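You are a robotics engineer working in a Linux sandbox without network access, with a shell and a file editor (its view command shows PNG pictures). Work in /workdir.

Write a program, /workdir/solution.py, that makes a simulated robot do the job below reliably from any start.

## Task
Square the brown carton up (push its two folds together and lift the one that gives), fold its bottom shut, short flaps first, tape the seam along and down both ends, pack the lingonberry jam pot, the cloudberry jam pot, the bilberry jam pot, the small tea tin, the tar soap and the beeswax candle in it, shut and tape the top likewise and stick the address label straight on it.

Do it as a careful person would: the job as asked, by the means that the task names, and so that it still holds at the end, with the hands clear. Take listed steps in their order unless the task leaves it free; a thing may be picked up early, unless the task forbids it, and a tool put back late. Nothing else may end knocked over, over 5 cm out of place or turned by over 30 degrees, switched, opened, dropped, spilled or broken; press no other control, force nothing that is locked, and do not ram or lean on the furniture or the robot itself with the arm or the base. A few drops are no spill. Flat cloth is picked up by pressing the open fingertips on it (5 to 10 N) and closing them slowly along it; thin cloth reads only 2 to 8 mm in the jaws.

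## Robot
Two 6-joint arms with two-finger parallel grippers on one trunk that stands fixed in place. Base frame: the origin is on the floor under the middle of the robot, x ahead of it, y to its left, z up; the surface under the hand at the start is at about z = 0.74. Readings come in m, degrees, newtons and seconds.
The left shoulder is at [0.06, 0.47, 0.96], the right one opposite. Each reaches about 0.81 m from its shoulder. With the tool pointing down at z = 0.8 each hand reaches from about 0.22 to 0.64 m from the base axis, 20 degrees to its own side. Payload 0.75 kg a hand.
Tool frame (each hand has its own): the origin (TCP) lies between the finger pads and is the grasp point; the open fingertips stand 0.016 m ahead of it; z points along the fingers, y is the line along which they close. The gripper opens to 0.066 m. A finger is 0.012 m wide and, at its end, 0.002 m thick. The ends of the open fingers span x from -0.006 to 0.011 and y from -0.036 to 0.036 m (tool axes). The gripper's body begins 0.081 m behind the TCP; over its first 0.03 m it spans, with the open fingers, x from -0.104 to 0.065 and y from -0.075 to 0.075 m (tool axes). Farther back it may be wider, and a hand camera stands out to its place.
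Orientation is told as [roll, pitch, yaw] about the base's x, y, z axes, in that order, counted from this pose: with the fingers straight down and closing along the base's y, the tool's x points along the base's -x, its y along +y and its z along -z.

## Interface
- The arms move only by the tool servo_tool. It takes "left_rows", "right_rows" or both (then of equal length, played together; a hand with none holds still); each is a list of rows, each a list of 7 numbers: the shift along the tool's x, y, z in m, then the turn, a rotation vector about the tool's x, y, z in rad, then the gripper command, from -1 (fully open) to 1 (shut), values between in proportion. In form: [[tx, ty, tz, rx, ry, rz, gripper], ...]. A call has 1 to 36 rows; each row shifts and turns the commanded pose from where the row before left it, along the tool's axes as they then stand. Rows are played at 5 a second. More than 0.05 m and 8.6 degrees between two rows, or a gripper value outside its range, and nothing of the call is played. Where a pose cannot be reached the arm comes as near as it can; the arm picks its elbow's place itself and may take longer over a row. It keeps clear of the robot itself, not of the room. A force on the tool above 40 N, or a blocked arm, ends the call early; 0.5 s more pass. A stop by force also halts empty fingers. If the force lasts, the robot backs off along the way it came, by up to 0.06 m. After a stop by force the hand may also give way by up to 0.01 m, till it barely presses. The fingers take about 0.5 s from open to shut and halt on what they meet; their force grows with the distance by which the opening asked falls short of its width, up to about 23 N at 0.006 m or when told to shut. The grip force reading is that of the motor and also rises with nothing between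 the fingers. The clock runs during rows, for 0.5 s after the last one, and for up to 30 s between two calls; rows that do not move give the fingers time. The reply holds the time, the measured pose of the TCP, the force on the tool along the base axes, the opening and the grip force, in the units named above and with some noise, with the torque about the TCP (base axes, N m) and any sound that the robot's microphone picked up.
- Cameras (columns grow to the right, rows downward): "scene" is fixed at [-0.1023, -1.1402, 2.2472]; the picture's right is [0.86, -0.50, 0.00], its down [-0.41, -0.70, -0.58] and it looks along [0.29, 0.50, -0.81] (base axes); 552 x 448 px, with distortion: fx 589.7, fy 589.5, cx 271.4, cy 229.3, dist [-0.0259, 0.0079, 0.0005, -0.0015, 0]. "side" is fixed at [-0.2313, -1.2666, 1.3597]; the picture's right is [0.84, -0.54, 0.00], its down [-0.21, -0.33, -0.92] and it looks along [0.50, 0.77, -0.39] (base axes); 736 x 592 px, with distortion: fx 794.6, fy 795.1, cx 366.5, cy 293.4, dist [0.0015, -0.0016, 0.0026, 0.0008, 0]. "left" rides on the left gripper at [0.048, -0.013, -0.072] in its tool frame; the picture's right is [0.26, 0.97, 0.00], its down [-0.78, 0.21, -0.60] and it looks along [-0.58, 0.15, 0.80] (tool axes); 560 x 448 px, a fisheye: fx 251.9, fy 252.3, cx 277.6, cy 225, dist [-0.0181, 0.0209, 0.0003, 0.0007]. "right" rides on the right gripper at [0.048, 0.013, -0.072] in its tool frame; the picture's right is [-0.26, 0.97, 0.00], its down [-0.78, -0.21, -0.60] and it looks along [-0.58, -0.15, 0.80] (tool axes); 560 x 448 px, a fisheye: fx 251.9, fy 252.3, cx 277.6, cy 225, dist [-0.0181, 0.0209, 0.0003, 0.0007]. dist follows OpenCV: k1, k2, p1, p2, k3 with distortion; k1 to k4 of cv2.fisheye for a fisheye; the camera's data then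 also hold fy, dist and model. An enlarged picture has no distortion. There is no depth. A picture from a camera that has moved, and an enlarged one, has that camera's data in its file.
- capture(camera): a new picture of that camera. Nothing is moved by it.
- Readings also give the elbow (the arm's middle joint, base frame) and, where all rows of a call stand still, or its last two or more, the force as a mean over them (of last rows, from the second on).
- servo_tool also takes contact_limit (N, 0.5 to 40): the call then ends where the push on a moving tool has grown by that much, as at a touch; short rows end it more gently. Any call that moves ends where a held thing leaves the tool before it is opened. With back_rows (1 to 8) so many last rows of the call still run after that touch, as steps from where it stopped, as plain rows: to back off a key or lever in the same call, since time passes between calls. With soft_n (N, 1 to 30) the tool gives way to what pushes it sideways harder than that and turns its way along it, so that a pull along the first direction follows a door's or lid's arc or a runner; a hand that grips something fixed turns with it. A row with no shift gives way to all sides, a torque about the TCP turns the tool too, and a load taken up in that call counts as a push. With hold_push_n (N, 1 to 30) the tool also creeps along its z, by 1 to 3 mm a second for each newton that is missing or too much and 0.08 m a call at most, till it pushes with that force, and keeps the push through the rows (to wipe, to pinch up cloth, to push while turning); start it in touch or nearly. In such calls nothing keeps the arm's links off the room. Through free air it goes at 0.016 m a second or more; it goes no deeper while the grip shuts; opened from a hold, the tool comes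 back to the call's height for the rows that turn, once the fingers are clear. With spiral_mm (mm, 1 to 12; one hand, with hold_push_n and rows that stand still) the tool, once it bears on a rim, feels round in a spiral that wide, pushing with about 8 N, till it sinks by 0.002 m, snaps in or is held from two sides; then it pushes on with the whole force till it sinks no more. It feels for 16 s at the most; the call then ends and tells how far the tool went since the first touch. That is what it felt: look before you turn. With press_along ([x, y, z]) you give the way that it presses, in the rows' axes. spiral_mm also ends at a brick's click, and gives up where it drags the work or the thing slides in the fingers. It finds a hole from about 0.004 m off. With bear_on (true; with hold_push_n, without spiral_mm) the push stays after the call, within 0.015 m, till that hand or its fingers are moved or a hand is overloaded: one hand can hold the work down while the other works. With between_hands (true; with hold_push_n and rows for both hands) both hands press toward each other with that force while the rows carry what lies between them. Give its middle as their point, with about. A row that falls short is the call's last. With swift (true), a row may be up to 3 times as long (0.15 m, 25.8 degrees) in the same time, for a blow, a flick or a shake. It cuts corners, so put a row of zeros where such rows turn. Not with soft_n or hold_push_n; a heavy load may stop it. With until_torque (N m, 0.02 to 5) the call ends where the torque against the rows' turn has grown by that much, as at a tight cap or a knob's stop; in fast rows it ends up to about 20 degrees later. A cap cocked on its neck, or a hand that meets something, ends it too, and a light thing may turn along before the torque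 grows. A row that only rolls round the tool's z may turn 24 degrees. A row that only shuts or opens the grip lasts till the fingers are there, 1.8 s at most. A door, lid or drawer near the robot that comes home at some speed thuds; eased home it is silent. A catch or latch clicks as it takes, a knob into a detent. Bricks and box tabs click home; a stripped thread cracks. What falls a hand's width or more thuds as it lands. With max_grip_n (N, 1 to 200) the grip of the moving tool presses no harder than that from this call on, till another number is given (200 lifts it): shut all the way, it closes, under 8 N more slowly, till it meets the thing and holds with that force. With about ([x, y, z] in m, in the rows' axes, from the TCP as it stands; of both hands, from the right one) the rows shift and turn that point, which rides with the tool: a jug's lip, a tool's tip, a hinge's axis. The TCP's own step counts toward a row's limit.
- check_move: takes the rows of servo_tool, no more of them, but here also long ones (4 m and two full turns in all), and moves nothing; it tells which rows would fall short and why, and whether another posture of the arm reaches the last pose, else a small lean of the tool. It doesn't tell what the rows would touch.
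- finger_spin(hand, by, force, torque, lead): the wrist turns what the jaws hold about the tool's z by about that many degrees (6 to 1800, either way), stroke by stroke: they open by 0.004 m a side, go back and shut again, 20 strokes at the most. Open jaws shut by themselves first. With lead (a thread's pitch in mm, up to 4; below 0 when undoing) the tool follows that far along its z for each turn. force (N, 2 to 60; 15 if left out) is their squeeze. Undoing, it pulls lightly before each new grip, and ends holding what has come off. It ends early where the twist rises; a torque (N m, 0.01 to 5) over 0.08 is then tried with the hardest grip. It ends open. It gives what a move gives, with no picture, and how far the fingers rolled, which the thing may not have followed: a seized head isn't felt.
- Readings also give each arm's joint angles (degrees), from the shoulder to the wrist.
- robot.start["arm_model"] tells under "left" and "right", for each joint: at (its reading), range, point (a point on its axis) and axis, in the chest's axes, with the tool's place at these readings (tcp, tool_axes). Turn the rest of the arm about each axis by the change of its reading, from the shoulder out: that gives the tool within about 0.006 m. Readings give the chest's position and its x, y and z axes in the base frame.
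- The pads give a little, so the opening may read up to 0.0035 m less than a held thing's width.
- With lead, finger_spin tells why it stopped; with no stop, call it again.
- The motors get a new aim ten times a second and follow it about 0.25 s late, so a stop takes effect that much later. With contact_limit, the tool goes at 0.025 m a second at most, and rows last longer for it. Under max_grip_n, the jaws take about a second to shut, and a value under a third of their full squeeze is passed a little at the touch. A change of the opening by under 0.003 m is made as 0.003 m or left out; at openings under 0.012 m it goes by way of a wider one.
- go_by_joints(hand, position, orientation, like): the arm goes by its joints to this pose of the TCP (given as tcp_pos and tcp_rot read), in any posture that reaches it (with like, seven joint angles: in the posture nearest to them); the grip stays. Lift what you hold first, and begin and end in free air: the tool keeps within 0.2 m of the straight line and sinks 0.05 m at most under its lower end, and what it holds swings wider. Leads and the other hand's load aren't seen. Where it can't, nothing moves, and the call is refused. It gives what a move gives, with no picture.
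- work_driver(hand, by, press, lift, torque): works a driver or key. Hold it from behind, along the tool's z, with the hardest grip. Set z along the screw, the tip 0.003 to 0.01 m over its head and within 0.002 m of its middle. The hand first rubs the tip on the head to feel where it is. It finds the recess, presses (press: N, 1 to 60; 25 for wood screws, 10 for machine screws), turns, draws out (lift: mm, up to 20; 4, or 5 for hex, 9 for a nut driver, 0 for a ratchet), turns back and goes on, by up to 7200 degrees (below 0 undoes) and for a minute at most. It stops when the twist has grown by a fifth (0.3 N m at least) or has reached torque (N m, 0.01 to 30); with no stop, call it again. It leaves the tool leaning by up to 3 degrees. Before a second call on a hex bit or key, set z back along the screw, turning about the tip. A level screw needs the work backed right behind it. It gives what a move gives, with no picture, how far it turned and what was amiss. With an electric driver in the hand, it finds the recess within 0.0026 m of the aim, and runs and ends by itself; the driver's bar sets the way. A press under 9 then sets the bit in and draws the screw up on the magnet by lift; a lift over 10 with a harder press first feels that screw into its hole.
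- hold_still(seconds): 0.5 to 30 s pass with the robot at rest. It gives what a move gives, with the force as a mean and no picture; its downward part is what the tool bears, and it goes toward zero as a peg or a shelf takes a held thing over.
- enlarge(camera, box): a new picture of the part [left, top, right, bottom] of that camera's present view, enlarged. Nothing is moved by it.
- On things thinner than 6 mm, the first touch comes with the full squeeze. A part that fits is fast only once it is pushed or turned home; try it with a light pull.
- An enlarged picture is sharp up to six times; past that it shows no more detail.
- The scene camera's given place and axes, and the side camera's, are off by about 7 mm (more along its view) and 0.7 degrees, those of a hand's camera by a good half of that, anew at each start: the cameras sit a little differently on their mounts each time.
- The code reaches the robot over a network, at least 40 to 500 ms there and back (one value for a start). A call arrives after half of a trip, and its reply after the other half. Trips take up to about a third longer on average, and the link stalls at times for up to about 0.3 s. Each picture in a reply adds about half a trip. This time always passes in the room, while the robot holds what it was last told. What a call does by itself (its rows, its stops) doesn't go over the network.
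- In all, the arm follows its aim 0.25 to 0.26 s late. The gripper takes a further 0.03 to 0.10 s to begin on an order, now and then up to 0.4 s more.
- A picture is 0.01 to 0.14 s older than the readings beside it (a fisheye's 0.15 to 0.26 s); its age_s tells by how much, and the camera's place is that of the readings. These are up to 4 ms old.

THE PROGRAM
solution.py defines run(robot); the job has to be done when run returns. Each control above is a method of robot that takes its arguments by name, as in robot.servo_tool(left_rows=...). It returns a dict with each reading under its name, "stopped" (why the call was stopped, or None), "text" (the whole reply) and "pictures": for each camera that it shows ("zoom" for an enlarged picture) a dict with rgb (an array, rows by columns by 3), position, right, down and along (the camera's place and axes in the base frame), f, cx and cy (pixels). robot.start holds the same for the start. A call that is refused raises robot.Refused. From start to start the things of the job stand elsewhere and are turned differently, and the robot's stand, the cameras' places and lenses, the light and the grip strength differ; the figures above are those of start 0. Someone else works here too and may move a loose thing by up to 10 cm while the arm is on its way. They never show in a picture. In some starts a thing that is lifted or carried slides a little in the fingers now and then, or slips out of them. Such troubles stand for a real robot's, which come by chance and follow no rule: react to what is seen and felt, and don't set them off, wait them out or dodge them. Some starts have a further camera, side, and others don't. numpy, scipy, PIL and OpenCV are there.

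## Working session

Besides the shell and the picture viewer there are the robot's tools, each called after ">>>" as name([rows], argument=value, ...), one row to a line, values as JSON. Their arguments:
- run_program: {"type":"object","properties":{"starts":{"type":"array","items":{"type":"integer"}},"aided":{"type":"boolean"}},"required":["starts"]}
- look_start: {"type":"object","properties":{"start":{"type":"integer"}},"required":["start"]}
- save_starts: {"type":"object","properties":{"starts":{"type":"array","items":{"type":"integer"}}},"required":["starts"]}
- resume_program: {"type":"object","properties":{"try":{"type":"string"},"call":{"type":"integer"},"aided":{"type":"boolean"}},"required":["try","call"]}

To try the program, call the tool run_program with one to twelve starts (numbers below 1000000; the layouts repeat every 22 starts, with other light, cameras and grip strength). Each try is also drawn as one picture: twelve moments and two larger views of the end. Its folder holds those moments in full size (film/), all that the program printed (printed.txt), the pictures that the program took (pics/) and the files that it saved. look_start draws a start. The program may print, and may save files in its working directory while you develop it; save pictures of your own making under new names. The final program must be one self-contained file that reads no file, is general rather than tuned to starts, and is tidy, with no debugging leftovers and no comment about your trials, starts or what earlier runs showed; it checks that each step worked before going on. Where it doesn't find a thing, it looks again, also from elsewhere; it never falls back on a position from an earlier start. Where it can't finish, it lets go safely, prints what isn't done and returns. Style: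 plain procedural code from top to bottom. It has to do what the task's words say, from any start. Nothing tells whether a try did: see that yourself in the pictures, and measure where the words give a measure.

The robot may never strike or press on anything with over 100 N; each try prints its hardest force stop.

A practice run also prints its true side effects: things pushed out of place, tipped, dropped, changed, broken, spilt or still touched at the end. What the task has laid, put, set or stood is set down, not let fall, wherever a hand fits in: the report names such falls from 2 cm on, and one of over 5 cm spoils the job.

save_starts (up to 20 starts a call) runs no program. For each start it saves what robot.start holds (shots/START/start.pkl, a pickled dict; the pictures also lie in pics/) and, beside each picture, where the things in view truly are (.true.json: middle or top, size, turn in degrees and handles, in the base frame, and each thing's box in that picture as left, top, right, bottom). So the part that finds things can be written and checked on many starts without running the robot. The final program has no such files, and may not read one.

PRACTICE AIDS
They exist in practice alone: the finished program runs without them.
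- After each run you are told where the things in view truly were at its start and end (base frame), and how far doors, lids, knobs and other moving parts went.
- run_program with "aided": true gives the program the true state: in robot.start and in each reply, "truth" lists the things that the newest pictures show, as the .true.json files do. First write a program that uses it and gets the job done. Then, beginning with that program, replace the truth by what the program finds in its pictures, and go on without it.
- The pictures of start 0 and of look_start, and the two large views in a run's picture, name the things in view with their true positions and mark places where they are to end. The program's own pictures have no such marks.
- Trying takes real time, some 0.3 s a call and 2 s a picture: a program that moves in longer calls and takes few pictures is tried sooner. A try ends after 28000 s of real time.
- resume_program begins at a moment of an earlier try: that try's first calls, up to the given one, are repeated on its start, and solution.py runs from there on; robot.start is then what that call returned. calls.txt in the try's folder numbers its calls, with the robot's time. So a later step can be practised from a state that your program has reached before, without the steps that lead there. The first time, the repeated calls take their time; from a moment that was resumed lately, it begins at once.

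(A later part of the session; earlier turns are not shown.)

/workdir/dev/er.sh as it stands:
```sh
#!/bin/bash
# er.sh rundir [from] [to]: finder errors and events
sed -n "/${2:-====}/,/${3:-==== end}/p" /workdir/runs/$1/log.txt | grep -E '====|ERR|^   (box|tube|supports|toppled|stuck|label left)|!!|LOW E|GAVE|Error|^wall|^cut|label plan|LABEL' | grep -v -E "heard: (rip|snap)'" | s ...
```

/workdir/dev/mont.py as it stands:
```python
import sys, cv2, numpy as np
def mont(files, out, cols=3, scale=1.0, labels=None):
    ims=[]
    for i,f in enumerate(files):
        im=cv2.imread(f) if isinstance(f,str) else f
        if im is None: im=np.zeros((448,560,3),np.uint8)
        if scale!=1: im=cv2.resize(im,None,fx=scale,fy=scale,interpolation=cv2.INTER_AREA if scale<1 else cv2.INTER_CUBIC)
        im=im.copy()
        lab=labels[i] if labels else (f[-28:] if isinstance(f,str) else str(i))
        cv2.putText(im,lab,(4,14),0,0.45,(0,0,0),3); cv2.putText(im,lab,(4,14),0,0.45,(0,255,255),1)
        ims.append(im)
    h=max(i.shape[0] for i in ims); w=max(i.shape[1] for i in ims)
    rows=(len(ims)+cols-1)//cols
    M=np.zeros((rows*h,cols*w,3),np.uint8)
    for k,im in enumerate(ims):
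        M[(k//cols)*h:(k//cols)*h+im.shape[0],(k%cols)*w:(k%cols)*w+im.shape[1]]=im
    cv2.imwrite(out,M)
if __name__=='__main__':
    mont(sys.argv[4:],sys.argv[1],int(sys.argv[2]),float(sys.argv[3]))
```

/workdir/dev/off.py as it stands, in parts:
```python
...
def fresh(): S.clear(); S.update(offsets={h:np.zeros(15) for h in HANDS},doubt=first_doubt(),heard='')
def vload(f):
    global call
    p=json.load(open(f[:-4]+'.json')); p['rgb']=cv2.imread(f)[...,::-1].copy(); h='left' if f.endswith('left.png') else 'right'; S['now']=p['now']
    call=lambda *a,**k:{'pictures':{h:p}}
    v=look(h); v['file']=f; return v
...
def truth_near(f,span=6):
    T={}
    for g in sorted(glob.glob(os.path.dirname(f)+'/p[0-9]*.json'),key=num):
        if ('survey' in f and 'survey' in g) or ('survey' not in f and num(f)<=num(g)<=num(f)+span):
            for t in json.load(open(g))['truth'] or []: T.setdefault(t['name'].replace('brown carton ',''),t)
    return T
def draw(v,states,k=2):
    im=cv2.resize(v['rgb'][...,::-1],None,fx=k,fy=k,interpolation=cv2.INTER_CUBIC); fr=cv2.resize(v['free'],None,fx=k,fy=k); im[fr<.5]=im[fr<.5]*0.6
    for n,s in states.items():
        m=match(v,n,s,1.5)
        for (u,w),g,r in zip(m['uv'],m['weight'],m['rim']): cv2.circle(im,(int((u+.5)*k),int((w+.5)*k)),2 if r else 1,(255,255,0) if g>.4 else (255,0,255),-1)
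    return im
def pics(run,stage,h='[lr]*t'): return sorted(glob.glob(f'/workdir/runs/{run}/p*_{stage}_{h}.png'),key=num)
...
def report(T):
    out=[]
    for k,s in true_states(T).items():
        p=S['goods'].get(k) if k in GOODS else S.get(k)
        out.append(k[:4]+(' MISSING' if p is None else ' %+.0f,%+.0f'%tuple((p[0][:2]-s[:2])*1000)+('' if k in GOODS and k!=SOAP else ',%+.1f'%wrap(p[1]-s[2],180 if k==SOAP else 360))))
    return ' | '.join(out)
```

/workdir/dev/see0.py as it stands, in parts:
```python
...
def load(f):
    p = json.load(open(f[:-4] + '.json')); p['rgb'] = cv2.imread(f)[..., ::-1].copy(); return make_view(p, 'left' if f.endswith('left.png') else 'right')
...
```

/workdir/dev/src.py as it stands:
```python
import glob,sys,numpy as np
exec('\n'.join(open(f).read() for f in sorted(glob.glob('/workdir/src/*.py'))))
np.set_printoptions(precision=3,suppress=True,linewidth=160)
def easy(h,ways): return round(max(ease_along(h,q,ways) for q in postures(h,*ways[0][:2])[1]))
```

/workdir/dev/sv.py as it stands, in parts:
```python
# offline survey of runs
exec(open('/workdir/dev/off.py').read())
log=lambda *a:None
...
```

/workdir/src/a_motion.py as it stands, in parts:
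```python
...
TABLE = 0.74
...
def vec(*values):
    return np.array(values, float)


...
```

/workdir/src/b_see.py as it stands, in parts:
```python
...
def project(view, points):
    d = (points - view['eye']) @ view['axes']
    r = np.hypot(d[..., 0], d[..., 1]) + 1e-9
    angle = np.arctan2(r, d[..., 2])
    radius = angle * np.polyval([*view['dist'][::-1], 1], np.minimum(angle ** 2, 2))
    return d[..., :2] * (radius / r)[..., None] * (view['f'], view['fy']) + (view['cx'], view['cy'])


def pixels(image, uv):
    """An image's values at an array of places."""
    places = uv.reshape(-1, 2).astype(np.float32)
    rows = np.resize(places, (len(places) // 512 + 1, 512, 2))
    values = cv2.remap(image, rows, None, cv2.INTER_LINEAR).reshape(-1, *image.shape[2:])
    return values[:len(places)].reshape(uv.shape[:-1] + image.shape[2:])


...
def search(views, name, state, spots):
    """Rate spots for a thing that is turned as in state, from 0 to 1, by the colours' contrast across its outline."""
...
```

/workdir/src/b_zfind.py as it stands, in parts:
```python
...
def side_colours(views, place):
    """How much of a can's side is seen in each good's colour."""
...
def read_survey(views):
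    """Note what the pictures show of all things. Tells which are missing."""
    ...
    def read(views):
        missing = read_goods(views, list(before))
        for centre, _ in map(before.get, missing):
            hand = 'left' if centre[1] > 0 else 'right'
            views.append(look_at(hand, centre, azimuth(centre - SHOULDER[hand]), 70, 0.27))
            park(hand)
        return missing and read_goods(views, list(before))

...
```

```bash
cd /workdir; dev/er.sh 091_start14 | cut -c1-1200; python3 - <<'E'
import glob,json,os
fs=sorted(glob.glob('/workdir/runs/091_start14/p*_shut_top_right.json'))[:2]
for f in fs:
    print(f[-30:],[(t['name'][:8],t['centre'],t['tilt']) for t in json.load(open(f))['truth'] if any(w in t['name'] for w in('pot','tin','soap','candle'))])
E
python3 dev/mont.py /tmp/m.png 2 1 $(ls runs/091_start14/p*_pack_right.png | tail -1) $(ls runs/091_start14/p*_shut_top_right.png | head -1)
```

```text
==== find_goods 434 t914| supports {'tar so': .98, 'small ': .9, 'beeswa': .87}| goods tar -2,-1,+0.1 | smal +0,+0 | bees -0,+0 cpu 16
== pack 463 t954| good smal +4,+1| good smal +2,-0| good smal +1,+0|s.94| box -1,+0,-.1 f-3/-0 n7/1 l-3/-0 r4/0 at [.372 -.246] -2 cpu 3| good tar -0,-2,-.0| good tar +1,-2,+0.0| good tar +0,-1,+0.1|s.94| box -1,+0,+0.1 f-2/-0 n7/1 l-3/-0 r3/-1 at [.373 -.246] -2 cpu 3| good bees -1,-1| good bees -0,-1| good bees +1,-1|s.94| box -0,+0,-.1 f-2/-0 n6/1 l-2/-0 r3/-1 at [.373 -.246] -2 cpu 3
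== shut_top 555 t1147|s.84| box -8,-1,-.6 f-3/-0 n8/1 l-1/-1 r2/-1 at [.361 -.261] -2 cpu 3|s.94| box -2,-1,+0.3 f0/-0 n5/1 l-0/-1 r3/1 at [.384 -.121] -7 cpu 3|s.96| box -1,-0,-.7 f58/55 n6/1 l-2/-1 r4/0 at [.389 -.119] -7 cpu 3|s.96| box +2,-1,-.6 f59/55 n61/56 l-2/-1 r4/0 at [.392 -.119] -7 cpu 3|s.9| box -0,-3,-.5 f86/82 n75/88 l34/34 r2/-1 at [.391 -.121] -8 cpu 3| LOW EASE -1 left fold_long_flaps:1606| LOW EASE -1 left fold_long_flaps:1607|s.93| box -2,-3,-.4 f90/84 n77/88 l45/42 r1/-1 at [.39 -.121] -7 cpu 2|s.86| box +1,-2,+0.0 f84/90 n81/90 l91/89 r92/90 at [.393 -.121] -7
== tape_seam 631 t1324| still_there gun +1,+1,+0.1|wall 1 True 8 0|wall at -.013370344552762203 .00655604387353996|wall -1 True 61 0|cut low False|cut True|s.92| box -1,-1,-.1 f84/90 n82/90 l61/90 r91/90 at [.391 -.12] -7
== stick_label 728 t1508|label plan ('left', (30, 0, 90))| still_there label +5,-3,-.7| still_there label +3,-1,-.7| label left on feeder .3046531359361994| LABEL [.403, -.125, .887] -97.0 43 [.85, .923] True| LABEL [.393, -.122, .849] -97.0 2 [.839, .858] True| LABEL [.39, -.122, .84] -97.0 0 [.84, .84] True| stuck [.393 -.123 -7.287] .9102285537967995
== end 770 t1588|
art14/p569_shut_top_right.json [('lingonbe', [0.433, -0.297, 0.779], 0), ('cloudber', [0.297, -0.287, 0.779], 0), ('bilberry', [0.434, -0.233, 0.779], 0), ('small te', [0.292, -0.227, 0.781], 0), ('tar soap', [0.365, -0.225, 0.756], 0), ('beeswax ', [0.369, -0.299, 0.772], 0)]
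art14/p583_shut_top_right.json [('lingonbe', [0.447, -0.163, 0.779], 0), ('cloudber', [0.313, -0.14, 0.779], 0), ('bilberry', [0.454, -0.099, 0.779], 0), ('small te', [0.313, -0.081, 0.781], 0), ('tar soap', [0.386, -0.086, 0.756], 0), ('beeswax ', [0.383, -0.159, 0.772], 0)]
```

View /tmp/m.png

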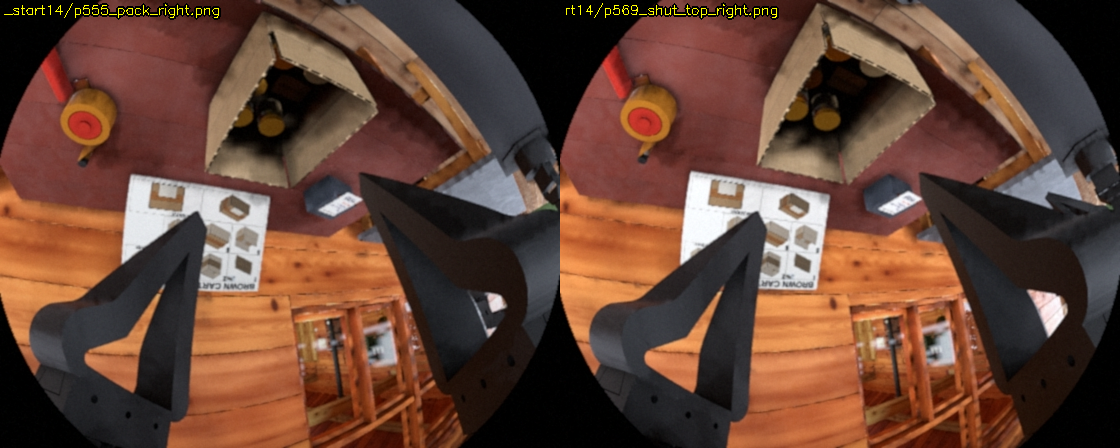

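```bash
cd /workdir; cp -r src src_091; PEEK=roller,label python3 dev/mk.py "$(cat dev/ALL)"
```

```text
(no output)
```

>>> run_program(starts=[0,2,7,15,18,20,5,3], aided=true)

```text
start 0: the program ran to its end; ended at 1717 s after 869 calls; force stops 1, the hardest at 40 N; side effects: none; picture: runs/092_start0/film.png
truly, at the start (base frame, m): lingonberry jam pot middle [0.489, -0.037, 0.771], turned 61.0 degrees; brown carton inside top [0.466, -0.408, 0.818], turned -84.0 degrees; cloudberry jam pot middle [0.441, 0.077, 0.771], turned 95.0 degrees; bilberry jam pot middle [0.554, -0.177, 0.771], turned 4.0 degrees; small tea tin middle [0.429, -0.203, 0.774], turned 118.0 degrees; tar soap middle [0.326, 0.108, 0.753], turned 143.0 degrees; beeswax candle middle [0.387, -0.046, 0.769], turned 60.0 degrees; address label middle [0.599, -0.046, 0.815], turned -94.0 degrees; brown carton left bottom flap middle [0.423, -0.383, 0.748], turned to 0.0 degrees (shut 90.0, open 0.0); brown carton front bottom flap middle [0.422, -0.413, 0.742], turned to 0.0 degrees (shut 90.0, open 0.0); brown carton left wall middle [0.505, -0.374, 0.748], turned to 2.0 degrees (shut 90.0, open 0.0); brown carton back bottom flap middle [0.437, -0.562, 0.751], turned to 0.0 degrees (shut 90.0, open 0.0); brown carton back wall middle [0.523, -0.553, 0.751], turned to 178.0 degrees (shut 90.0, open 0.0); brown carton left top flap middle [0.587, -0.366, 0.748], turned to 0.0 degrees (shut 90.0, open 0.0); brown carton right bottom flap middle [0.444, -0.592, 0.744], turned to -0.0 degrees (shut 90.0, open 0.0); brown carton front top flap middle [0.594, -0.396, 0.742], turned to 0.0 degrees (shut 90.0, open 0.0)
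truly, at the end (base frame, m): brown carton middle [0.389, -0.19, 0.79], turned 1.0 degrees; lingonberry jam pot middle [0.46, -0.294, 0.779], turned 21.0 degrees; brown carton inside top [0.39, -0.267, 0.748], turned 1.0 degrees; cloudberry jam pot middle [0.326, -0.299, 0.779], turned 171.0 degrees; bilberry jam pot middle [0.459, -0.232, 0.779], turned 63.0 degrees; small tea tin middle [0.314, -0.232, 0.781], turned -63.0 degrees; tar soap middle [0.39, -0.235, 0.756], turned 91.0 degrees; beeswax candle middle [0.395, -0.298, 0.772], turned 122.0 degrees; address label middle [0.389, -0.266, 0.84], turned -90.0 degrees; brown carton back top flap middle [0.397, -0.306, 0.838], turned to 90.3 degrees (shut 90.0, open 0.0); brown carton back wall middle [0.398, -0.344, 0.79], turned to 92.6 degrees (shut 90.0, open 0.0); brown carton left top flap middle [0.325, -0.266, 0.834], turned to 90.0 degrees (shut 90.0, open 0.0); brown carton right top flap middle [0.462, -0.268, 0.834], turned to 90.0 degrees (shut 90.0, open 0.0); brown carton front top flap middle [0.39, -0.228, 0.838], turned to 90.2 degrees (shut 90.0, open 0.0); brown carton left wall middle [0.287, -0.269, 0.79], turned to 87.4 degrees (shut 90.0, open 0.0); brown carton back bottom flap middle [0.397, -0.306, 0.742], turned to 90.0 degrees (shut 90.0, open 0.0)
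truly, parts that move: brown carton left bottom flap turns from 90 (shut) to 0 (open) degrees: 0 at the start, 0 to 108.4 on the way, 89.7 at the end; brown carton front bottom flap turns from 90 (shut) to 0 (open) degrees: 0 at the start, -1.5 to 90.3 on the way, 90 at the end; brown carton left wall turns from 90 (shut) to 0 (open) degrees: 2 at the start, 2 to 103.1 on the way, 87.4 at the end; brown carton back bottom flap turns from 90 (shut) to 0 (open) degrees: 0 at the start, -5.7 to 90.3 on the way, 90 at the end; brown carton back wall turns from 90 (shut) to 0 (open) degrees: 178 at the start, 45 to 178 on the way, 92.6 at the end; brown carton left top flap turns from 90 (shut) to 0 (open) degrees: 0 at the start, 0 to 107.6 on the way, 90 at the end; brown carton right bottom flap turns from 90 (shut) to 0 (open) degrees: -0 at the start, -0.7 to 109.6 on the way, 89.7 at the end; brown carton front top flap turns from 90 (shut) to 0 (open) degrees: 0 at the start, -8.5 to 90.3 on the way, 90.2 at the end

start 2: the program ran to its end; ended at 197 s after 97 calls; force stops 0; side effects: none; picture: runs/092_start2/film.png
truly, at the start (base frame, m): brown carton middle [0.341, -0.328, 0.742], turned -5.0 degrees; lingonberry jam pot middle [0.535, -0.13, 0.771], turned -99.0 degrees; brown carton inside top [0.337, -0.37, 0.818], turned -5.0 degrees; cloudberry jam pot middle [0.344, -0.113, 0.771], turned -146.0 degrees; bilberry jam pot middle [0.382, -0.026, 0.771], turned -110.0 degrees; small tea tin middle [0.3, 0.042, 0.774], turned 50.0 degrees; tar soap middle [0.398, 0.157, 0.753], turned 53.0 degrees; beeswax candle middle [0.415, 0.076, 0.769], turned -7.0 degrees; address label middle [0.51, -0.022, 0.815], turned -89.0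 degrees; label feeder middle [0.536, -0.021, 0.777], turned -89.0 degrees; brown carton back bottom flap middle [0.483, -0.426, 0.751], turned to 0.0 degrees (shut 90.0, open 0.0); brown carton front bottom flap middle [0.334, -0.414, 0.742], turned to 0.0 degrees (shut 90.0, open 0.0); brown carton left bottom flap middle [0.304, -0.408, 0.748], turned to 0.0 degrees (shut 90.0, open 0.0); brown carton right bottom flap middle [0.513, -0.425, 0.744], turned to -0.0 degrees (shut 90.0, open 0.0); red tape gun middle [0.414, -0.603, 0.769], turned 14.0 degrees; brown carton back wall middle [0.49, -0.34, 0.751], turned to 178.0 degrees (shut 90.0, open 0.0)
truly, at the end (base frame, m): brown carton middle [0.341, -0.328, 0.742], turned -5.0 degrees; lingonberry jam pot middle [0.535, -0.13, 0.771], turned -99.0 degrees; brown carton inside top [0.337, -0.37, 0.818], turned -5.0 degrees; cloudberry jam pot middle [0.555, 0.253, 0.771], turned -161.0 degrees; bilberry jam pot middle [0.576, 0.12, 0.771], turned -110.0 degrees; small tea tin middle [0.281, 0.207, 0.774], turned 50.0 degrees; tar soap middle [0.399, 0.198, 0.753], turned 47.0 degrees; beeswax candle middle [0.478, 0.116, 0.769], turned 8.0 degrees; address label middle [0.51, -0.022, 0.815], turned -89.0 degrees; brown carton left bottom flap middle [0.304, -0.408, 0.748], turned to 0.0 degrees (shut 90.0, open 0.0); brown carton front bottom flap middle [0.334, -0.414, 0.742], turned to 0.0 degrees (shut 90.0, open 0.0); red tape gun middle [0.414, -0.603, 0.769], turned 14.0 degrees; brown carton back bottom flap middle [0.483, -0.426, 0.751], turned to 0.0 degrees (shut 90.0, open 0.0); brown carton left wall middle [0.311, -0.325, 0.748], turned to 2.0 degrees (shut 90.0, open 0.0); brown carton right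 bottom flap middle [0.513, -0.425, 0.744], turned to -0.0 degrees (shut 90.0, open 0.0); brown carton back wall middle [0.49, -0.34, 0.751], turned to 178.0 degrees (shut 90.0, open 0.0)
truly, parts that move: brown carton back bottom flap turns from 90 (shut) to 0 (open) degrees: 0 at the start, 0 to 0 on the way, 0 at the end; brown carton front bottom flap turns from 90 (shut) to 0 (open) degrees: 0 at the start, 0 to 0 on the way, 0 at the end; brown carton left bottom flap turns from 90 (shut) to 0 (open) degrees: 0 at the start, 0 to 0 on the way, 0 at the end; brown carton right bottom flap turns from 90 (shut) to 0 (open) degrees: -0 at the start, -0 to -0 on the way, -0 at the end; brown carton back wall turns from 90 (shut) to 0 (open) degrees: 178 at the start, 178 to 178 on the way, 178 at the end; brown carton left top flap turns from 90 (shut) to 0 (open) degrees: 0 at the start, 0 to 0 on the way, 0 at the end; brown carton front top flap turns from 90 (shut) to 0 (open) degrees: 0 at the start, 0 to 0 on the way, 0 at the end; brown carton left wall turns from 90 (shut) to 0 (open) degrees: 2 at the start, 2 to 2 on the way, 2 at the end
GAVE UP clear_work_area the goods could not be moved out of the way

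start 7: the program ran to its end; ended at 160 s after 88 calls; force stops 0; side effects: none; picture: runs/092_start7/film.png
truly, at the start (base frame, m): brown carton middle [0.394, -0.416, 0.742], turned -92.0 degrees; lingonberry jam pot middle [0.465, -0.197, 0.771], turned 5.0 degrees; brown carton inside top [0.352, -0.414, 0.818], turned -92.0 degrees; cloudberry jam pot middle [0.6, -0.278, 0.771], turned -68.0 degrees; bilberry jam pot middle [0.453, 0.088, 0.771], turned -16.0 degrees; small tea tin middle [0.267, -0.016, 0.774], turned 75.0 degrees; tar soap middle [0.348, -0.15, 0.753], turned 77.0 degrees; beeswax candle middle [0.365, -0.012, 0.769], turned -91.0 degrees; address label middle [0.582, -0.068, 0.815], turned -108.0 degrees; brown carton left wall middle [0.396, -0.385, 0.748], turned to 2.0 degrees (shut 90.0, open 0.0); brown carton left bottom flap middle [0.313, -0.382, 0.748], turned to 0.0 degrees (shut 90.0, open 0.0); label feeder middle [0.607, -0.076, 0.777], turned -108.0 degrees; brown carton front bottom flap middle [0.308, -0.412, 0.742], turned to 0.0 degrees (shut 90.0, open 0.0); brown carton left top flap middle [0.478, -0.389, 0.748], turned to 0.0 degrees (shut 90.0, open 0.0); brown carton front top flap middle [0.481, -0.419, 0.742], turned to 0.0 degrees (shut 90.0, open 0.0); brown carton back wall middle [0.388, -0.565, 0.751], turned to 178.0 degrees (shut 90.0, open 0.0)
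truly, at the end (base frame, m): brown carton middle [0.394, -0.416, 0.742], turned -92.0 degrees; lingonberry jam pot middle [0.465, -0.197, 0.771], turned 5.0 degrees; brown carton inside top [0.352, -0.414, 0.818], turned -92.0 degrees; cloudberry jam pot middle [0.6, -0.278, 0.771], turned -68.0 degrees; bilberry jam pot middle [0.453, 0.088, 0.771], turned -16.0 degrees; small tea tin middle [0.267, -0.016, 0.774], turned 75.0 degrees; tar soap middle [0.348, -0.15, 0.753], turned 77.0 degrees; beeswax candle middle [0.365, -0.012, 0.769], turned -91.0 degrees; address label middle [0.582, -0.068, 0.815], turned -108.0 degrees; brown carton back wall middle [0.388, -0.565, 0.751], turned to 178.0 degrees (shut 90.0, open 0.0); brown carton left wall middle [0.396, -0.385, 0.748], turned to 2.0 degrees (shut 90.0, open 0.0); brown carton back bottom flap middle [0.302, -0.562, 0.751], turned to 0.0 degrees (shut 90.0, open 0.0); brown carton left bottom flap middle [0.313, -0.382, 0.748], turned to 0.0 degrees (shut 90.0, open 0.0); brown carton front bottom flap middle [0.308, -0.412, 0.742], turned to 0.0 degrees (shut 90.0, open 0.0); brown carton right bottom flap middle [0.305, -0.592, 0.744], turned to -0.0 degrees (shut 90.0, open 0.0); brown carton left top flap middle [0.478, -0.389, 0.748], turned to 0.0 degrees (shut 90.0, open 0.0)
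truly, parts that move: brown carton left wall turns from 90 (shut) to 0 (open) degrees: 2 at the start, 2 to 2 on the way, 2 at the end; brown carton left bottom flap turns from 90 (shut) to 0 (open) degrees: 0 at the start, 0 to 0 on the way, 0 at the end; brown carton front bottom flap turns from 90 (shut) to 0 (open) degrees: 0 at the start, 0 to 0 on the way, 0 at the end; brown carton left top flap turns from 90 (shut) to 0 (open) degrees: 0 at the start, 0 to 0 on the way, 0 at the end; brown carton front top flap turns from 90 (shut) to 0 (open) degrees: 0 at the start, 0 to 0 on the way, 0 at the end; brown carton back wall turns from 90 (shut) to 0 (open) degrees: 178 at the start, 178 to 178 on the way, 178 at the end; brown carton back bottom flap turns from 90 (shut) to 0 (open) degrees: 0 at the start, 0 to 0 on the way, 0 at the end; brown carton right bottom flap turns from 90 (shut) to 0 (open) degrees: -0 at the start, -0 to -0 on the way, -0 at the end
GAVE UP survey not found: small tea tin

start 15: the program ran to its end; ended at 960 s after 606 calls; force stops 2, the hardest at 40 N; side effects: none; picture: runs/092_start15/film.png
truly, at the start (base frame, m): lingonberry jam pot middle [0.336, 0.102, 0.771], turned -24.0 degrees; brown carton inside top [0.42, -0.408, 0.818], turned -76.0 degrees; cloudberry jam pot middle [0.353, -0.197, 0.771], turned 112.0 degrees; bilberry jam pot middle [0.471, -0.103, 0.771], turned 125.0 degrees; small tea tin middle [0.298, -0.278, 0.774], turned 174.0 degrees; tar soap middle [0.531, 0.018, 0.753], turned -58.0 degrees; beeswax candle middle [0.339, -0.004, 0.769], turned -132.0 degrees; address label middle [0.65, -0.12, 0.815], turned -102.0 degrees; brown carton left bottom flap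 middle [0.373, -0.388, 0.748], turned to 0.0 degrees (shut 90.0, open 0.0); brown carton front bottom flap middle [0.377, -0.418, 0.742], turned to 0.0 degrees (shut 90.0, open 0.0); brown carton left wall middle [0.453, -0.369, 0.748], turned to 2.0 degrees (shut 90.0, open 0.0); brown carton left top flap middle [0.533, -0.349, 0.748], turned to 0.0 degrees (shut 90.0, open 0.0); brown carton back bottom flap middle [0.412, -0.564, 0.751], turned to 0.0 degrees (shut 90.0, open 0.0); brown carton front top flap middle [0.544, -0.378, 0.742], turned to 0.0 degrees (shut 90.0, open 0.0); brown carton back wall middle [0.496, -0.544, 0.751], turned to 178.0 degrees (shut 90.0, open 0.0); brown carton right bottom flap middle [0.423, -0.592, 0.744], turned to -0.0 degrees (shut 90.0, open 0.0)
truly, at the end (base frame, m): brown carton middle [0.382, -0.068, 0.864], turned 169.0 degrees; lingonberry jam pot middle [0.565, 0.151, 0.771], turned 6.0 degrees; brown carton inside top [0.367, -0.143, 0.906], turned 169.0 degrees; cloudberry jam pot middle [0.314, -0.828, 0.771], turned 82.0 degrees; bilberry jam pot middle [0.396, -0.775, 0.771], turned 155.0 degrees; small tea tin middle [0.314, -0.944, 0.774], turned 114.0 degrees; tar soap middle [0.531, 0.035, 0.753], turned -22.0 degrees; beeswax candle middle [0.316, -0.725, 0.769], turned -148.0 degrees; address label middle [0.65, -0.12, 0.815], turned -102.0 degrees; brown carton back bottom flap middle [0.352, -0.187, 0.935], turned to 52.9 degrees (shut 90.0, open 0.0); brown carton back wall middle [0.346, -0.217, 0.864], turned to 92.3 degrees (shut 90.0, open 0.0); brown carton left bottom flap middle [0.431, -0.155, 0.909], turned to 88.7 degrees (shut 90.0, open 0.0); brown carton right bottom flap middle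 [0.296, -0.13, 0.909], turned to 88.7 degrees (shut 90.0, open 0.0); brown carton back top flap middle [0.346, -0.216, 0.778], turned to 1.3 degrees (shut 90.0, open 0.0); brown carton left wall middle [0.469, -0.164, 0.864], turned to 87.7 degrees (shut 90.0, open 0.0); brown carton front bottom flap middle [0.376, -0.098, 0.935], turned to 52.8 degrees (shut 90.0, open 0.0)
truly, parts that move: brown carton left bottom flap turns from 90 (shut) to 0 (open) degrees: 0 at the start, 0 to 104.6 on the way, 88.7 at the end; brown carton front bottom flap turns from 90 (shut) to 0 (open) degrees: 0 at the start, -1.7 to 90.3 on the way, 52.8 at the end; brown carton left wall turns from 90 (shut) to 0 (open) degrees: 2 at the start, 2 to 102.2 on the way, 87.7 at the end; brown carton left top flap turns from 90 (shut) to 0 (open) degrees: 0 at the start, -0.2 to 1.4 on the way, 1.2 at the end; brown carton back bottom flap turns from 90 (shut) to 0 (open) degrees: 0 at the start, -4.4 to 90.3 on the way, 52.9 at the end; brown carton front top flap turns from 90 (shut) to 0 (open) degrees: 0 at the start, 0 to 1 on the way, 1 at the end; brown carton back wall turns from 90 (shut) to 0 (open) degrees: 178 at the start, 45 to 178 on the way, 92.3 at the end; brown carton right bottom flap turns from 90 (shut) to 0 (open) degrees: -0 at the start, -0.1 to 108.2 on the way, 88.7 at the end
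GAVE UP tape_seam the tape does not take on an end wall

start 18: the program ran to its end; ended at 798 s after 481 calls; force stops 0; side effects: none; picture: runs/092_start18/film.png
truly, at the start (base frame, m): lingonberry jam pot middle [0.42, 0.288, 0.771], turned 4.0 degrees; brown carton inside top [0.458, -0.125, 0.818], turned -90.0 degrees; cloudberry jam pot middle [0.563, 0.017, 0.771], turned -25.0 degrees; bilberry jam pot middle [0.456, 0.163, 0.771], turned 16.0 degrees; small tea tin middle [0.453, 0.034, 0.774], turned 106.0 degrees; tar soap middle [0.547, 0.107, 0.753], turned 64.0 degrees; beeswax candle middle [0.331, 0.109, 0.769], turned 136.0 degrees; address label middle [0.655, 0.13, 0.815], turned -90.0 degrees; brown carton left bottom flap middle [0.418, -0.095, 0.748], turned to 0.0 degrees (shut 90.0, open 0.0); brown carton front bottom flap middle [0.414, -0.125, 0.742], turned to 0.0 degrees (shut 90.0, open 0.0); brown carton back bottom flap middle [0.414, -0.275, 0.751], turned to 0.0 degrees (shut 90.0, open 0.0); brown carton left wall middle [0.5, -0.095, 0.748], turned to 2.0 degrees (shut 90.0, open 0.0); brown carton right bottom flap middle [0.418, -0.305, 0.744], turned to -0.0 degrees (shut 90.0, open 0.0); brown carton back wall middle [0.5, -0.275, 0.751], turned to 178.0 degrees (shut 90.0, open 0.0); label feeder middle [0.681, 0.13, 0.777], turned -90.0 degrees; brown carton right wall middle [0.5, -0.305, 0.744], turned to 2.0 degrees (shut 90.0, open 0.0)
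truly, at the end (base frame, m): brown carton middle [0.5, -0.125, 0.742], turned -90.0 degrees; lingonberry jam pot middle [0.42, 0.288, 0.771], turned 4.0 degrees; brown carton inside top [0.458, -0.125, 0.818], turned -90.0 degrees; cloudberry jam pot middle [0.563, 0.017, 0.771], turned -25.0 degrees; bilberry jam pot middle [0.477, 0.2, 0.771], turned 76.0 degrees; small tea tin middle [0.453, 0.034, 0.774], turned 106.0 degrees; tar soap middle [0.547, 0.107, 0.753], turned 64.0 degrees; beeswax candle middle [0.328, 0.059, 0.761], turned 176.0 degrees; address label middle [0.655, 0.13, 0.815], turned -90.0 degrees; red tape gun middle [0.524, -0.536, 0.769], turned 10.0 degrees; brown carton right bottom flap middle [0.418, -0.305, 0.744], turned to -0.0 degrees (shut 90.0, open 0.0); brown carton back bottom flap middle [0.414, -0.275, 0.751], turned to 0.0 degrees (shut 90.0, open 0.0); brown carton right wall middle [0.5, -0.305, 0.744], turned to 2.0 degrees (shut 90.0, open 0.0); brown carton back wall middle [0.5, -0.275, 0.751], turned to 178.0 degrees (shut 90.0, open 0.0); brown carton right top flap middle [0.582, -0.305, 0.744], turned to -0.0 degrees (shut 90.0, open 0.0); brown carton back top flap middle [0.586, -0.275, 0.751], turned to 0.0 degrees (shut 90.0, open 0.0)
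truly, parts that move: brown carton left bottom flap turns from 90 (shut) to 0 (open) degrees: 0 at the start, 0 to 0 on the way, 0 at the end; brown carton front bottom flap turns from 90 (shut) to 0 (open) degrees: 0 at the start, 0 to 0 on the way, 0 at the end; brown carton back bottom flap turns from 90 (shut) to 0 (open) degrees: 0 at the start, 0 to 0 on the way, 0 at the end; brown carton left wall turns from 90 (shut) to 0 (open) degrees: 2 at the start, 2 to 2 on the way, 2 at the end; brown carton right bottom flap turns from 90 (shut) to 0 (open) degrees: -0 at the start, -0 to -0 on the way, -0 at the end; brown carton back wall turns from 90 (shut) to 0 (open) degrees: 178 at the start, 178 to 178 on the way, 178 at the end; brown carton right wall turns from 90 (shut) to 0 (open) degrees: 2 at the start, 2 to 2 on the way, 2 at the end; brown carton right top flap turns from 90 (shut) to 0 (open) degrees: -0 at the start, -0 to -0 on the way, -0 at the end
GAVE UP clear_work_area the goods could not be moved out of the way

start 20: the program ran to its end; ended at 1507 s after 835 calls; force stops 5, the hardest at 52 N; side effects: none; picture: runs/092_start20/film.png
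truly, at the start (base frame, m): brown carton middle [0.413, -0.228, 0.742], turned -119.0 degrees; lingonberry jam pot middle [0.332, 0.113, 0.771], turned 7.0 degrees; brown carton inside top [0.377, -0.208, 0.818], turned -119.0 degrees; cloudberry jam pot middle [0.425, 0.057, 0.771], turned -114.0 degrees; bilberry jam pot middle [0.546, 0.125, 0.771], turned 156.0 degrees; small tea tin middle [0.304, 0.026, 0.774], turned -72.0 degrees; tar soap middle [0.426, 0.151, 0.753], turned 68.0 degrees; beeswax candle middle [0.438, -0.053, 0.769], turned -155.0 degrees; address label middle [0.558, -0.015, 0.815], turned -73.0 degrees; brown carton left top flap middle [0.5, -0.242, 0.748], turned to 0.0 degrees (shut 90.0, open 0.0); brown carton front top flap middle [0.489, -0.27, 0.742], turned to 0.0 degrees (shut 90.0, open 0.0); brown carton left wall middle [0.428, -0.202, 0.748], turned to 2.0 degrees (shut 90.0, open 0.0); brown carton back top flap middle [0.416, -0.401, 0.751], turned to 0.0 degrees (shut 90.0, open 0.0); brown carton back wall middle [0.34, -0.359, 0.751], turned to 178.0 degrees (shut 90.0, open 0.0); brown carton left bottom flap middle [0.356, -0.162, 0.748], turned to 0.0 degrees (shut 90.0, open 0.0); brown carton front bottom flap middle [0.338, -0.186, 0.742], turned to 0.0 degrees (shut 90.0, open 0.0)
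truly, at the end (base frame, m): brown carton middle [0.381, -0.192, 0.79], turned 0.0 degrees; lingonberry jam pot middle [0.446, -0.304, 0.779], turned -112.0 degrees; brown carton inside top [0.381, -0.268, 0.748], turned 0.0 degrees; cloudberry jam pot middle [0.313, -0.304, 0.779], turned 64.0 degrees; bilberry jam pot middle [0.444, -0.234, 0.779], turned -159.0 degrees; small tea tin middle [0.301, -0.235, 0.781], turned 140.0 degrees; tar soap middle [0.377, -0.238, 0.756], turned 90.0 degrees; beeswax candle middle [0.379, -0.301, 0.772], turned 10.0 degrees; address label middle [0.558, -0.015, 0.815], turned -73.0 degrees; brown carton back top flap middle [0.382, -0.307, 0.838], turned to 90.3 degrees (shut 90.0, open 0.0); brown carton back wall middle [0.382, -0.345, 0.79], turned to 90.2 degrees (shut 90.0, open 0.0); brown carton left top flap middle [0.313, -0.269, 0.834], turned to 90.0 degrees (shut 90.0, open 0.0); brown carton right top flap middle [0.45, -0.268, 0.834], turned to 90.0 degrees (shut 90.0, open 0.0); brown carton front top flap middle [0.381, -0.23, 0.838], turned to 90.2 degrees (shut 90.0, open 0.0); brown carton left wall middle [0.275, -0.269, 0.79], turned to 89.8 degrees (shut 90.0, open 0.0); brown carton back bottom flap middle [0.382, -0.307, 0.742], turned to 90.0 degrees (shut 90.0, open 0.0)
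truly, parts that move: brown carton left top flap turns from 90 (shut) to 0 (open) degrees: 0 at the start, 0 to 108.7 on the way, 90 at the end; brown carton front top flap turns from 90 (shut) to 0 (open) degrees: 0 at the start, -8.3 to 90.3 on the way, 90.2 at the end; brown carton left wall turns from 90 (shut) to 0 (open) degrees: 2 at the start, 2 to 98.6 on the way, 89.8 at the end; brown carton back top flap turns from 90 (shut) to 0 (open) degrees: 0 at the start, -7 to 90.3 on the way, 90.3 at the end; brown carton back wall turns from 90 (shut) to 0 (open) degrees: 178 at the start, 45 to 178 on the way, 90.2 at the end; brown carton left bottom flap turns from 90 (shut) to 0 (open) degrees: 0 at the start, 0 to 109.7 on the way, 89.7 at the end; brown carton front bottom flap turns from 90 (shut) to 0 (open) degrees: 0 at the start, -1.3 to 90.3 on the way, 90 at the end; brown carton right top flap turns from 90 (shut) to 0 (open) degrees: -0 at the start, -0.1 to 106.5 on the way, 90 at the end
GAVE UP stick_label the right arm finds no way

start 5: the program ran to its end; ended at 1390 s after 636 calls; force stops 2, the hardest at 43 N; side effects: none; picture: runs/092_start5/film.png
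truly, at the start (base frame, m): brown carton middle [0.456, -0.353, 0.742], turned -82.0 degrees; lingonberry jam pot middle [0.462, -0.162, 0.771], turned -124.0 degrees; brown carton inside top [0.414, -0.359, 0.818], turned -82.0 degrees; cloudberry jam pot middle [0.561, -0.165, 0.771], turned -90.0 degrees; bilberry jam pot middle [0.244, -0.092, 0.771], turned -14.0 degrees; small tea tin middle [0.365, -0.082, 0.774], turned -54.0 degrees; tar soap middle [0.44, -0.055, 0.753], turned 93.0 degrees; beeswax candle middle [0.272, -0.015, 0.769], turned -156.0 degrees; address label middle [0.544, -0.024, 0.815], turned -70.0 degrees; brown carton left bottom flap middle [0.37, -0.334, 0.748], turned to 0.0 degrees (shut 90.0, open 0.0); brown carton front bottom flap middle [0.37, -0.365, 0.742], turned to 0.0 degrees (shut 90.0, open 0.0); brown carton left wall middle [0.452, -0.323, 0.748], turned to 2.0 degrees (shut 90.0, open 0.0); brown carton back bottom flap middle [0.39, -0.513, 0.751], turned to 0.0 degrees (shut 90.0, open 0.0); brown carton back wall middle [0.475, -0.502, 0.751], turned to 178.0 degrees (shut 90.0, open 0.0); brown carton right bottom flap middle [0.398, -0.542, 0.744], turned to -0.0 degrees (shut 90.0, open 0.0); brown carton right wall middle [0.479, -0.532, 0.744], turned to 2.0 degrees (shut 90.0, open 0.0)
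truly, at the end (base frame, m): brown carton middle [0.37, -0.168, 0.79], turned 0.0 degrees; lingonberry jam pot middle [0.436, -0.276, 0.779], turned 91.0 degrees; brown carton inside top [0.37, -0.245, 0.748], turned 0.0 degrees; cloudberry jam pot middle [0.557, -0.155, 0.771], turned -87.0 degrees; bilberry jam pot middle [0.31, -0.965, 0.771], turned -104.0 degrees; small tea tin middle [0.294, -0.69, 0.774], turned -83.0 degrees; tar soap middle [0.677, -0.775, 0.753], turned -25.0 degrees; beeswax candle middle [0.264, -0.595, 0.769], turned -159.0 degrees; address label middle [0.544, -0.024, 0.815], turned -70.0 degrees; brown carton back top flap middle [0.376, -0.322, 0.876], turned to -0.1 degrees (shut 90.0, open 0.0); brown carton back wall middle [0.376, -0.322, 0.79], turned to 92.6 degrees (shut 90.0, open 0.0); brown carton left top flap middle [0.266, -0.244, 0.872], turned to 0.0 degrees (shut 90.0, open 0.0); brown carton right top flap middle [0.48, -0.245, 0.872], turned to -0.1 degrees (shut 90.0, open 0.0); brown carton front top flap middle [0.37, -0.168, 0.876], turned to -0.6 degrees (shut 90.0, open 0.0); brown carton left wall middle [0.266, -0.244, 0.79], turned to 87.4 degrees (shut 90.0, open 0.0); brown carton back bottom flap middle [0.376, -0.283, 0.742], turned to 89.9 degrees (shut 90.0, open 0.0)
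truly, parts that move: brown carton left bottom flap turns from 90 (shut) to 0 (open) degrees: 0 at the start, 0 to 109.5 on the way, 89.7 at the end; brown carton front bottom flap turns from 90 (shut) to 0 (open) degrees: 0 at the start, -1.7 to 90.3 on the way, 89.9 at the end; brown carton left wall turns from 90 (shut) to 0 (open) degrees: 2 at the start, 2 to 99.6 on the way, 87.4 at the end; brown carton back bottom flap turns from 90 (shut) to 0 (open) degrees: 0 at the start, -6.7 to 90.3 on the way, 89.9 at the end; brown carton back wall turns from 90 (shut) to 0 (open) degrees: 178 at the start, 45 to 178 on the way, 92.6 at the end; brown carton right bottom flap turns from 90 (shut) to 0 (open) degrees: -0 at the start, -0 to 111.1 on the way, 89.7 at the end; brown carton right wall turns from 90 (shut) to 0 (open) degrees: 2 at the start, 2 to 135 on the way, 87.4 at the end; brown carton right top flap turns from 90 (shut) to 0 (open) degrees: -0 at the start, -0.1 to -0 on the way, -0.1 at the end
GAVE UP pack the cloudberry jam pot is not packed

start 3: the program ran to its end; ended at 1403 s after 806 calls; force stops 1, the hardest at 51 N; side effects: none; picture: runs/092_start3/film.png
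truly, at the start (base frame, m): brown carton middle [0.45, -0.275, 0.742], turned -90.0 degrees; lingonberry jam pot middle [0.488, 0.156, 0.771], turned -55.0 degrees; brown carton inside top [0.408, -0.275, 0.818], turned -90.0 degrees; cloudberry jam pot middle [0.369, -0.004, 0.771], turned 160.0 degrees; bilberry jam pot middle [0.458, -0.093, 0.771], turned 82.0 degrees; small tea tin middle [0.301, -0.117, 0.774], turned 110.0 degrees; tar soap middle [0.607, -0.183, 0.753], turned 92.0 degrees; beeswax candle middle [0.289, 0.017, 0.769], turned -17.0 degrees; address label middle [0.605, -0.02, 0.815], turned -90.0 degrees; brown carton left bottom flap middle [0.367, -0.245, 0.748], turned to 0.0 degrees (shut 90.0, open 0.0); brown carton front bottom flap middle [0.364, -0.275, 0.742], turned to 0.0 degrees (shut 90.0, open 0.0); brown carton left wall middle [0.45, -0.245, 0.748], turned to 2.0 degrees (shut 90.0, open 0.0); brown carton back bottom flap middle [0.363, -0.425, 0.751], turned to 0.0 degrees (shut 90.0, open 0.0); brown carton back wall middle [0.45, -0.425, 0.751], turned to 178.0 degrees (shut 90.0, open 0.0); brown carton right bottom flap middle [0.367, -0.455, 0.744], turned to -0.0 degrees (shut 90.0, open 0.0); brown carton left top flap middle [0.532, -0.245, 0.748], turned to 0.0 degrees (shut 90.0, open 0.0)
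truly, at the end (base frame, m): brown carton middle [0.394, -0.048, 0.79], turned -7.0 degrees; lingonberry jam pot middle [0.442, -0.164, 0.779], turned 163.0 degrees; brown carton inside top [0.384, -0.124, 0.748], turned -7.0 degrees; cloudberry jam pot middle [0.306, -0.146, 0.779], turned 18.0 degrees; bilberry jam pot middle [0.451, -0.098, 0.779], turned -149.0 degrees; small tea tin middle [0.309, -0.084, 0.781], turned -47.0 degrees; tar soap middle [0.382, -0.09, 0.756], turned 83.0 degrees; beeswax candle middle [0.379, -0.155, 0.772], turned -87.0 degrees; address label middle [0.382, -0.133, 0.84], turned -98.0 degrees; brown carton back top flap middle [0.384, -0.163, 0.838], turned to 90.3 degrees (shut 90.0, open 0.0); brown carton back wall middle [0.379, -0.201, 0.79], turned to 91.8 degrees (shut 90.0, open 0.0); red tape gun middle [0.482, -0.693, 0.769], turned 17.0 degrees; brown carton right top flap middle [0.454, -0.134, 0.834], turned to 90.0 degrees (shut 90.0, open 0.0); brown carton left top flap middle [0.318, -0.115, 0.834], turned to 90.0 degrees (shut 90.0, open 0.0); brown carton back bottom flap middle [0.384, -0.163, 0.742], turned to 90.0 degrees (shut 90.0, open 0.0); brown carton front top flap middle [0.389, -0.086, 0.838], turned to 90.3 degrees (shut 90.0, open 0.0)
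truly, parts that move: brown carton left bottom flap turns from 90 (shut) to 0 (open) degrees: 0 at the start, 0 to 104.7 on the way, 89.7 at the end; brown carton front bottom flap turns from 90 (shut) to 0 (open) degrees: 0 at the start, -0.6 to 90.3 on the way, 90 at the end; brown carton left wall turns from 90 (shut) to 0 (open) degrees: 2 at the start, 2 to 101.2 on the way, 88.2 at the end; brown carton back bottom flap turns from 90 (shut) to 0 (open) degrees: 0 at the start, -7 to 90.3 on the way, 90 at the end; brown carton back wall turns from 90 (shut) to 0 (open) degrees: 178 at the start, 45 to 178 on the way, 91.8 at the end; brown carton right bottom flap turns from 90 (shut) to 0 (open) degrees: -0 at the start, -0 to 108.4 on the way, 89.7 at the end; brown carton left top flap turns from 90 (shut) to 0 (open) degrees: 0 at the start, 0 to 108.9 on the way, 90 at the end; brown carton right wall turns from 90 (shut) to 0 (open) degrees: 2 at the start, 2 to 135 on the way, 88.2 at the end
```

```bash
cd /workdir; for s in 7 2 18; do dev/er.sh 092_start$s | cut -c1-1300; done; cat > /tmp/s5.py <<'E'
exec(open('/workdir/dev/off.py').read())
fresh(); fs=pics('092_start7','survey'); V=[vload(f) for f in fs[:13]]; T=truth_near(fs[0]); N='small tea tin'
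m=read_survey(V); print(m, report(T))
p=vec(*T[N]['centre'][:2],TABLE)
print(search(V,'cloudberry jam pot',p*(1,1,0),(p*(1,1,0))[None]), side_colours(V,p)[N])
ims=[draw(v,{N:vec(*p[:2],0)},1) for v in V if pixels(v['free'],project(v,p[None]))[0]>0.5]
mont(ims[:6],'/tmp/m.png',3,0.9)
E
python3 /tmp/s5.py
```

```text
==== survey 0 t0| supports {'tar so': 1.0, 'lingon': .88, 'cloudb': .91, 'bilber': .86, 'beeswa': .87}| supports {'tar so': 1.0, 'lingon': .88, 'cloudb': .9, 'bilber': .88, 'beeswa': .88}| LOW EASE (travel) -12 left look_round:783| supports {'tar so': 1.0, 'lingon': .89, 'cloudb': .91, 'bilber': .87, 'beeswa': .89}| survey tar -2,+1,+0.6 | ling -2,+0 | clou -5,+2 | bilb -2,-0 | bees -1,+1 | -3,+4,-.3 wall 2/2.0 at [.391 -.412] -92 | gun -2,+6,+0.7 | label -2,-0,-.3 cpu 171|GAVE UP not found: small tea tin
== end 88 t160|
==== survey 0 t0| supports {'tar so': .95, 'lingon': .77, 'cloudb': .9, 'bilber': .9, 'small ': .94, 'beeswa': .88}| survey tar +0,-1,-.7 | ling -2,+2 | clou -1,+1 | bilb -1,+0 | smal +1,-0 | bees +0,-1 | +0,+2,+0.4 wall 2/None at [.341 -.326] -5 | gun +2,+3,+1.1 | label -0,+0,+0.1 cpu 31
== clear_work_area 29 t40| good tar +0,+2,+0.5| good tar -0,+0,+1.0| good bees +0,+0| good bees -0,+1| good smal +0,-0| good smal +0,+1| good bilb +1,-0| good bilb +1,-2| good clou -0,+0| good clou +1,-1|GAVE UP the goods could not be moved out of the way
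== end 97 t197|
==== survey 0 t0| supports {'tar so': .97, 'lingon': .9, 'cloudb': .85, 'bilber': .83, 'small ': .89, 'beeswa': .9}| survey tar -3,+1,+0.7 | ling -3,+0 | clou -4,+1 | bilb -3,+1 | smal -3,+2 | bees -1,+1 | -3,+3,+0.4 wall 2/2.0 at [.497 -.122] -90 | gun -1,+5,+0.5 | label -3,+1,+0.0 cpu 34
== clear_work_area 29 t37| good bilb -1,+1| good bilb -1,+0| good bees -2,-2|[50] !! ['stopped in row 8 (right hand): the held thing left the tool| good bees +1,+48 TILT 90| supports {'tar so': .96, 'lingon': .88, 'cloudb': .86, 'bilber': .83, 'small ': .89, 'beeswa': .57}| toppled? beeswax candle .5801290198154321 [.325 .06 85.911] .6887060926446302| goods tar -3,+1,-.0 | ling -2,+2 | clou -4,+1 | bilb -3,+1 | smal -3,+2 | bees -3,+1 TILT 90 cpu 15| good bees -3,+1 TILT 90| supports {'tar so': .95, 'lingon': .89, 'cloudb': .85, 'bilber': .89, 'small ': .9, 'beeswa': .56}| toppled? beeswax candle .3513158153138145 [.763 .107 91.53] .4879595367366421| goods tar -2,+1,-.5 | ling -2,+1 | clou -3,+1 | bilb -3,+1 | smal -3,+2 | bees -6,-6 TILT 90 cpu 14| good bees -6,-6 TILT 90| supports {'tar so': .96, 'lingon': .9, 'cloudb': .87, 'bilber': .87, 'small ': .89, 'beeswa': .58}| toppled? beeswax candle .5700467711769835 [.325 .06 85.163] .6707927728377885| goods tar -2,+1,-.1 | ling -2,+2 | clou -4,+1 | bilb -3,+1 | smal -3,+2 | bees -3,+1 TILT 90 cpu 14| good bees -3,+1 TILT 90| supports {'tar so': .95, 'lingon': .89, 'cloudb': .86, 'bilber': .85, 'small ': .88, 'beeswa': .57}| toppled? beeswax candle .34742992270372014 [.765 .111 89.981] .5044068702612217| goods tar -3,+1,+0.3 | ling 
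== end 481 t798|
   supports {'tar so': 1.0, 'lingon': 0.88, 'cloudb': 0.91, 'bilber': 0.86, 'beeswa': 0.87}
['small tea tin'] cart -3,+3,-0.4 | ling -2,-1 | clou -5,+0 | bilb -2,-1 | smal MISSING | tar  -3,+0,+0.4 | bees -1,-0 | labe -3,-1,-0.3 | gun -3,+4,+0.6
[0.243] 0.8030129008654555
```

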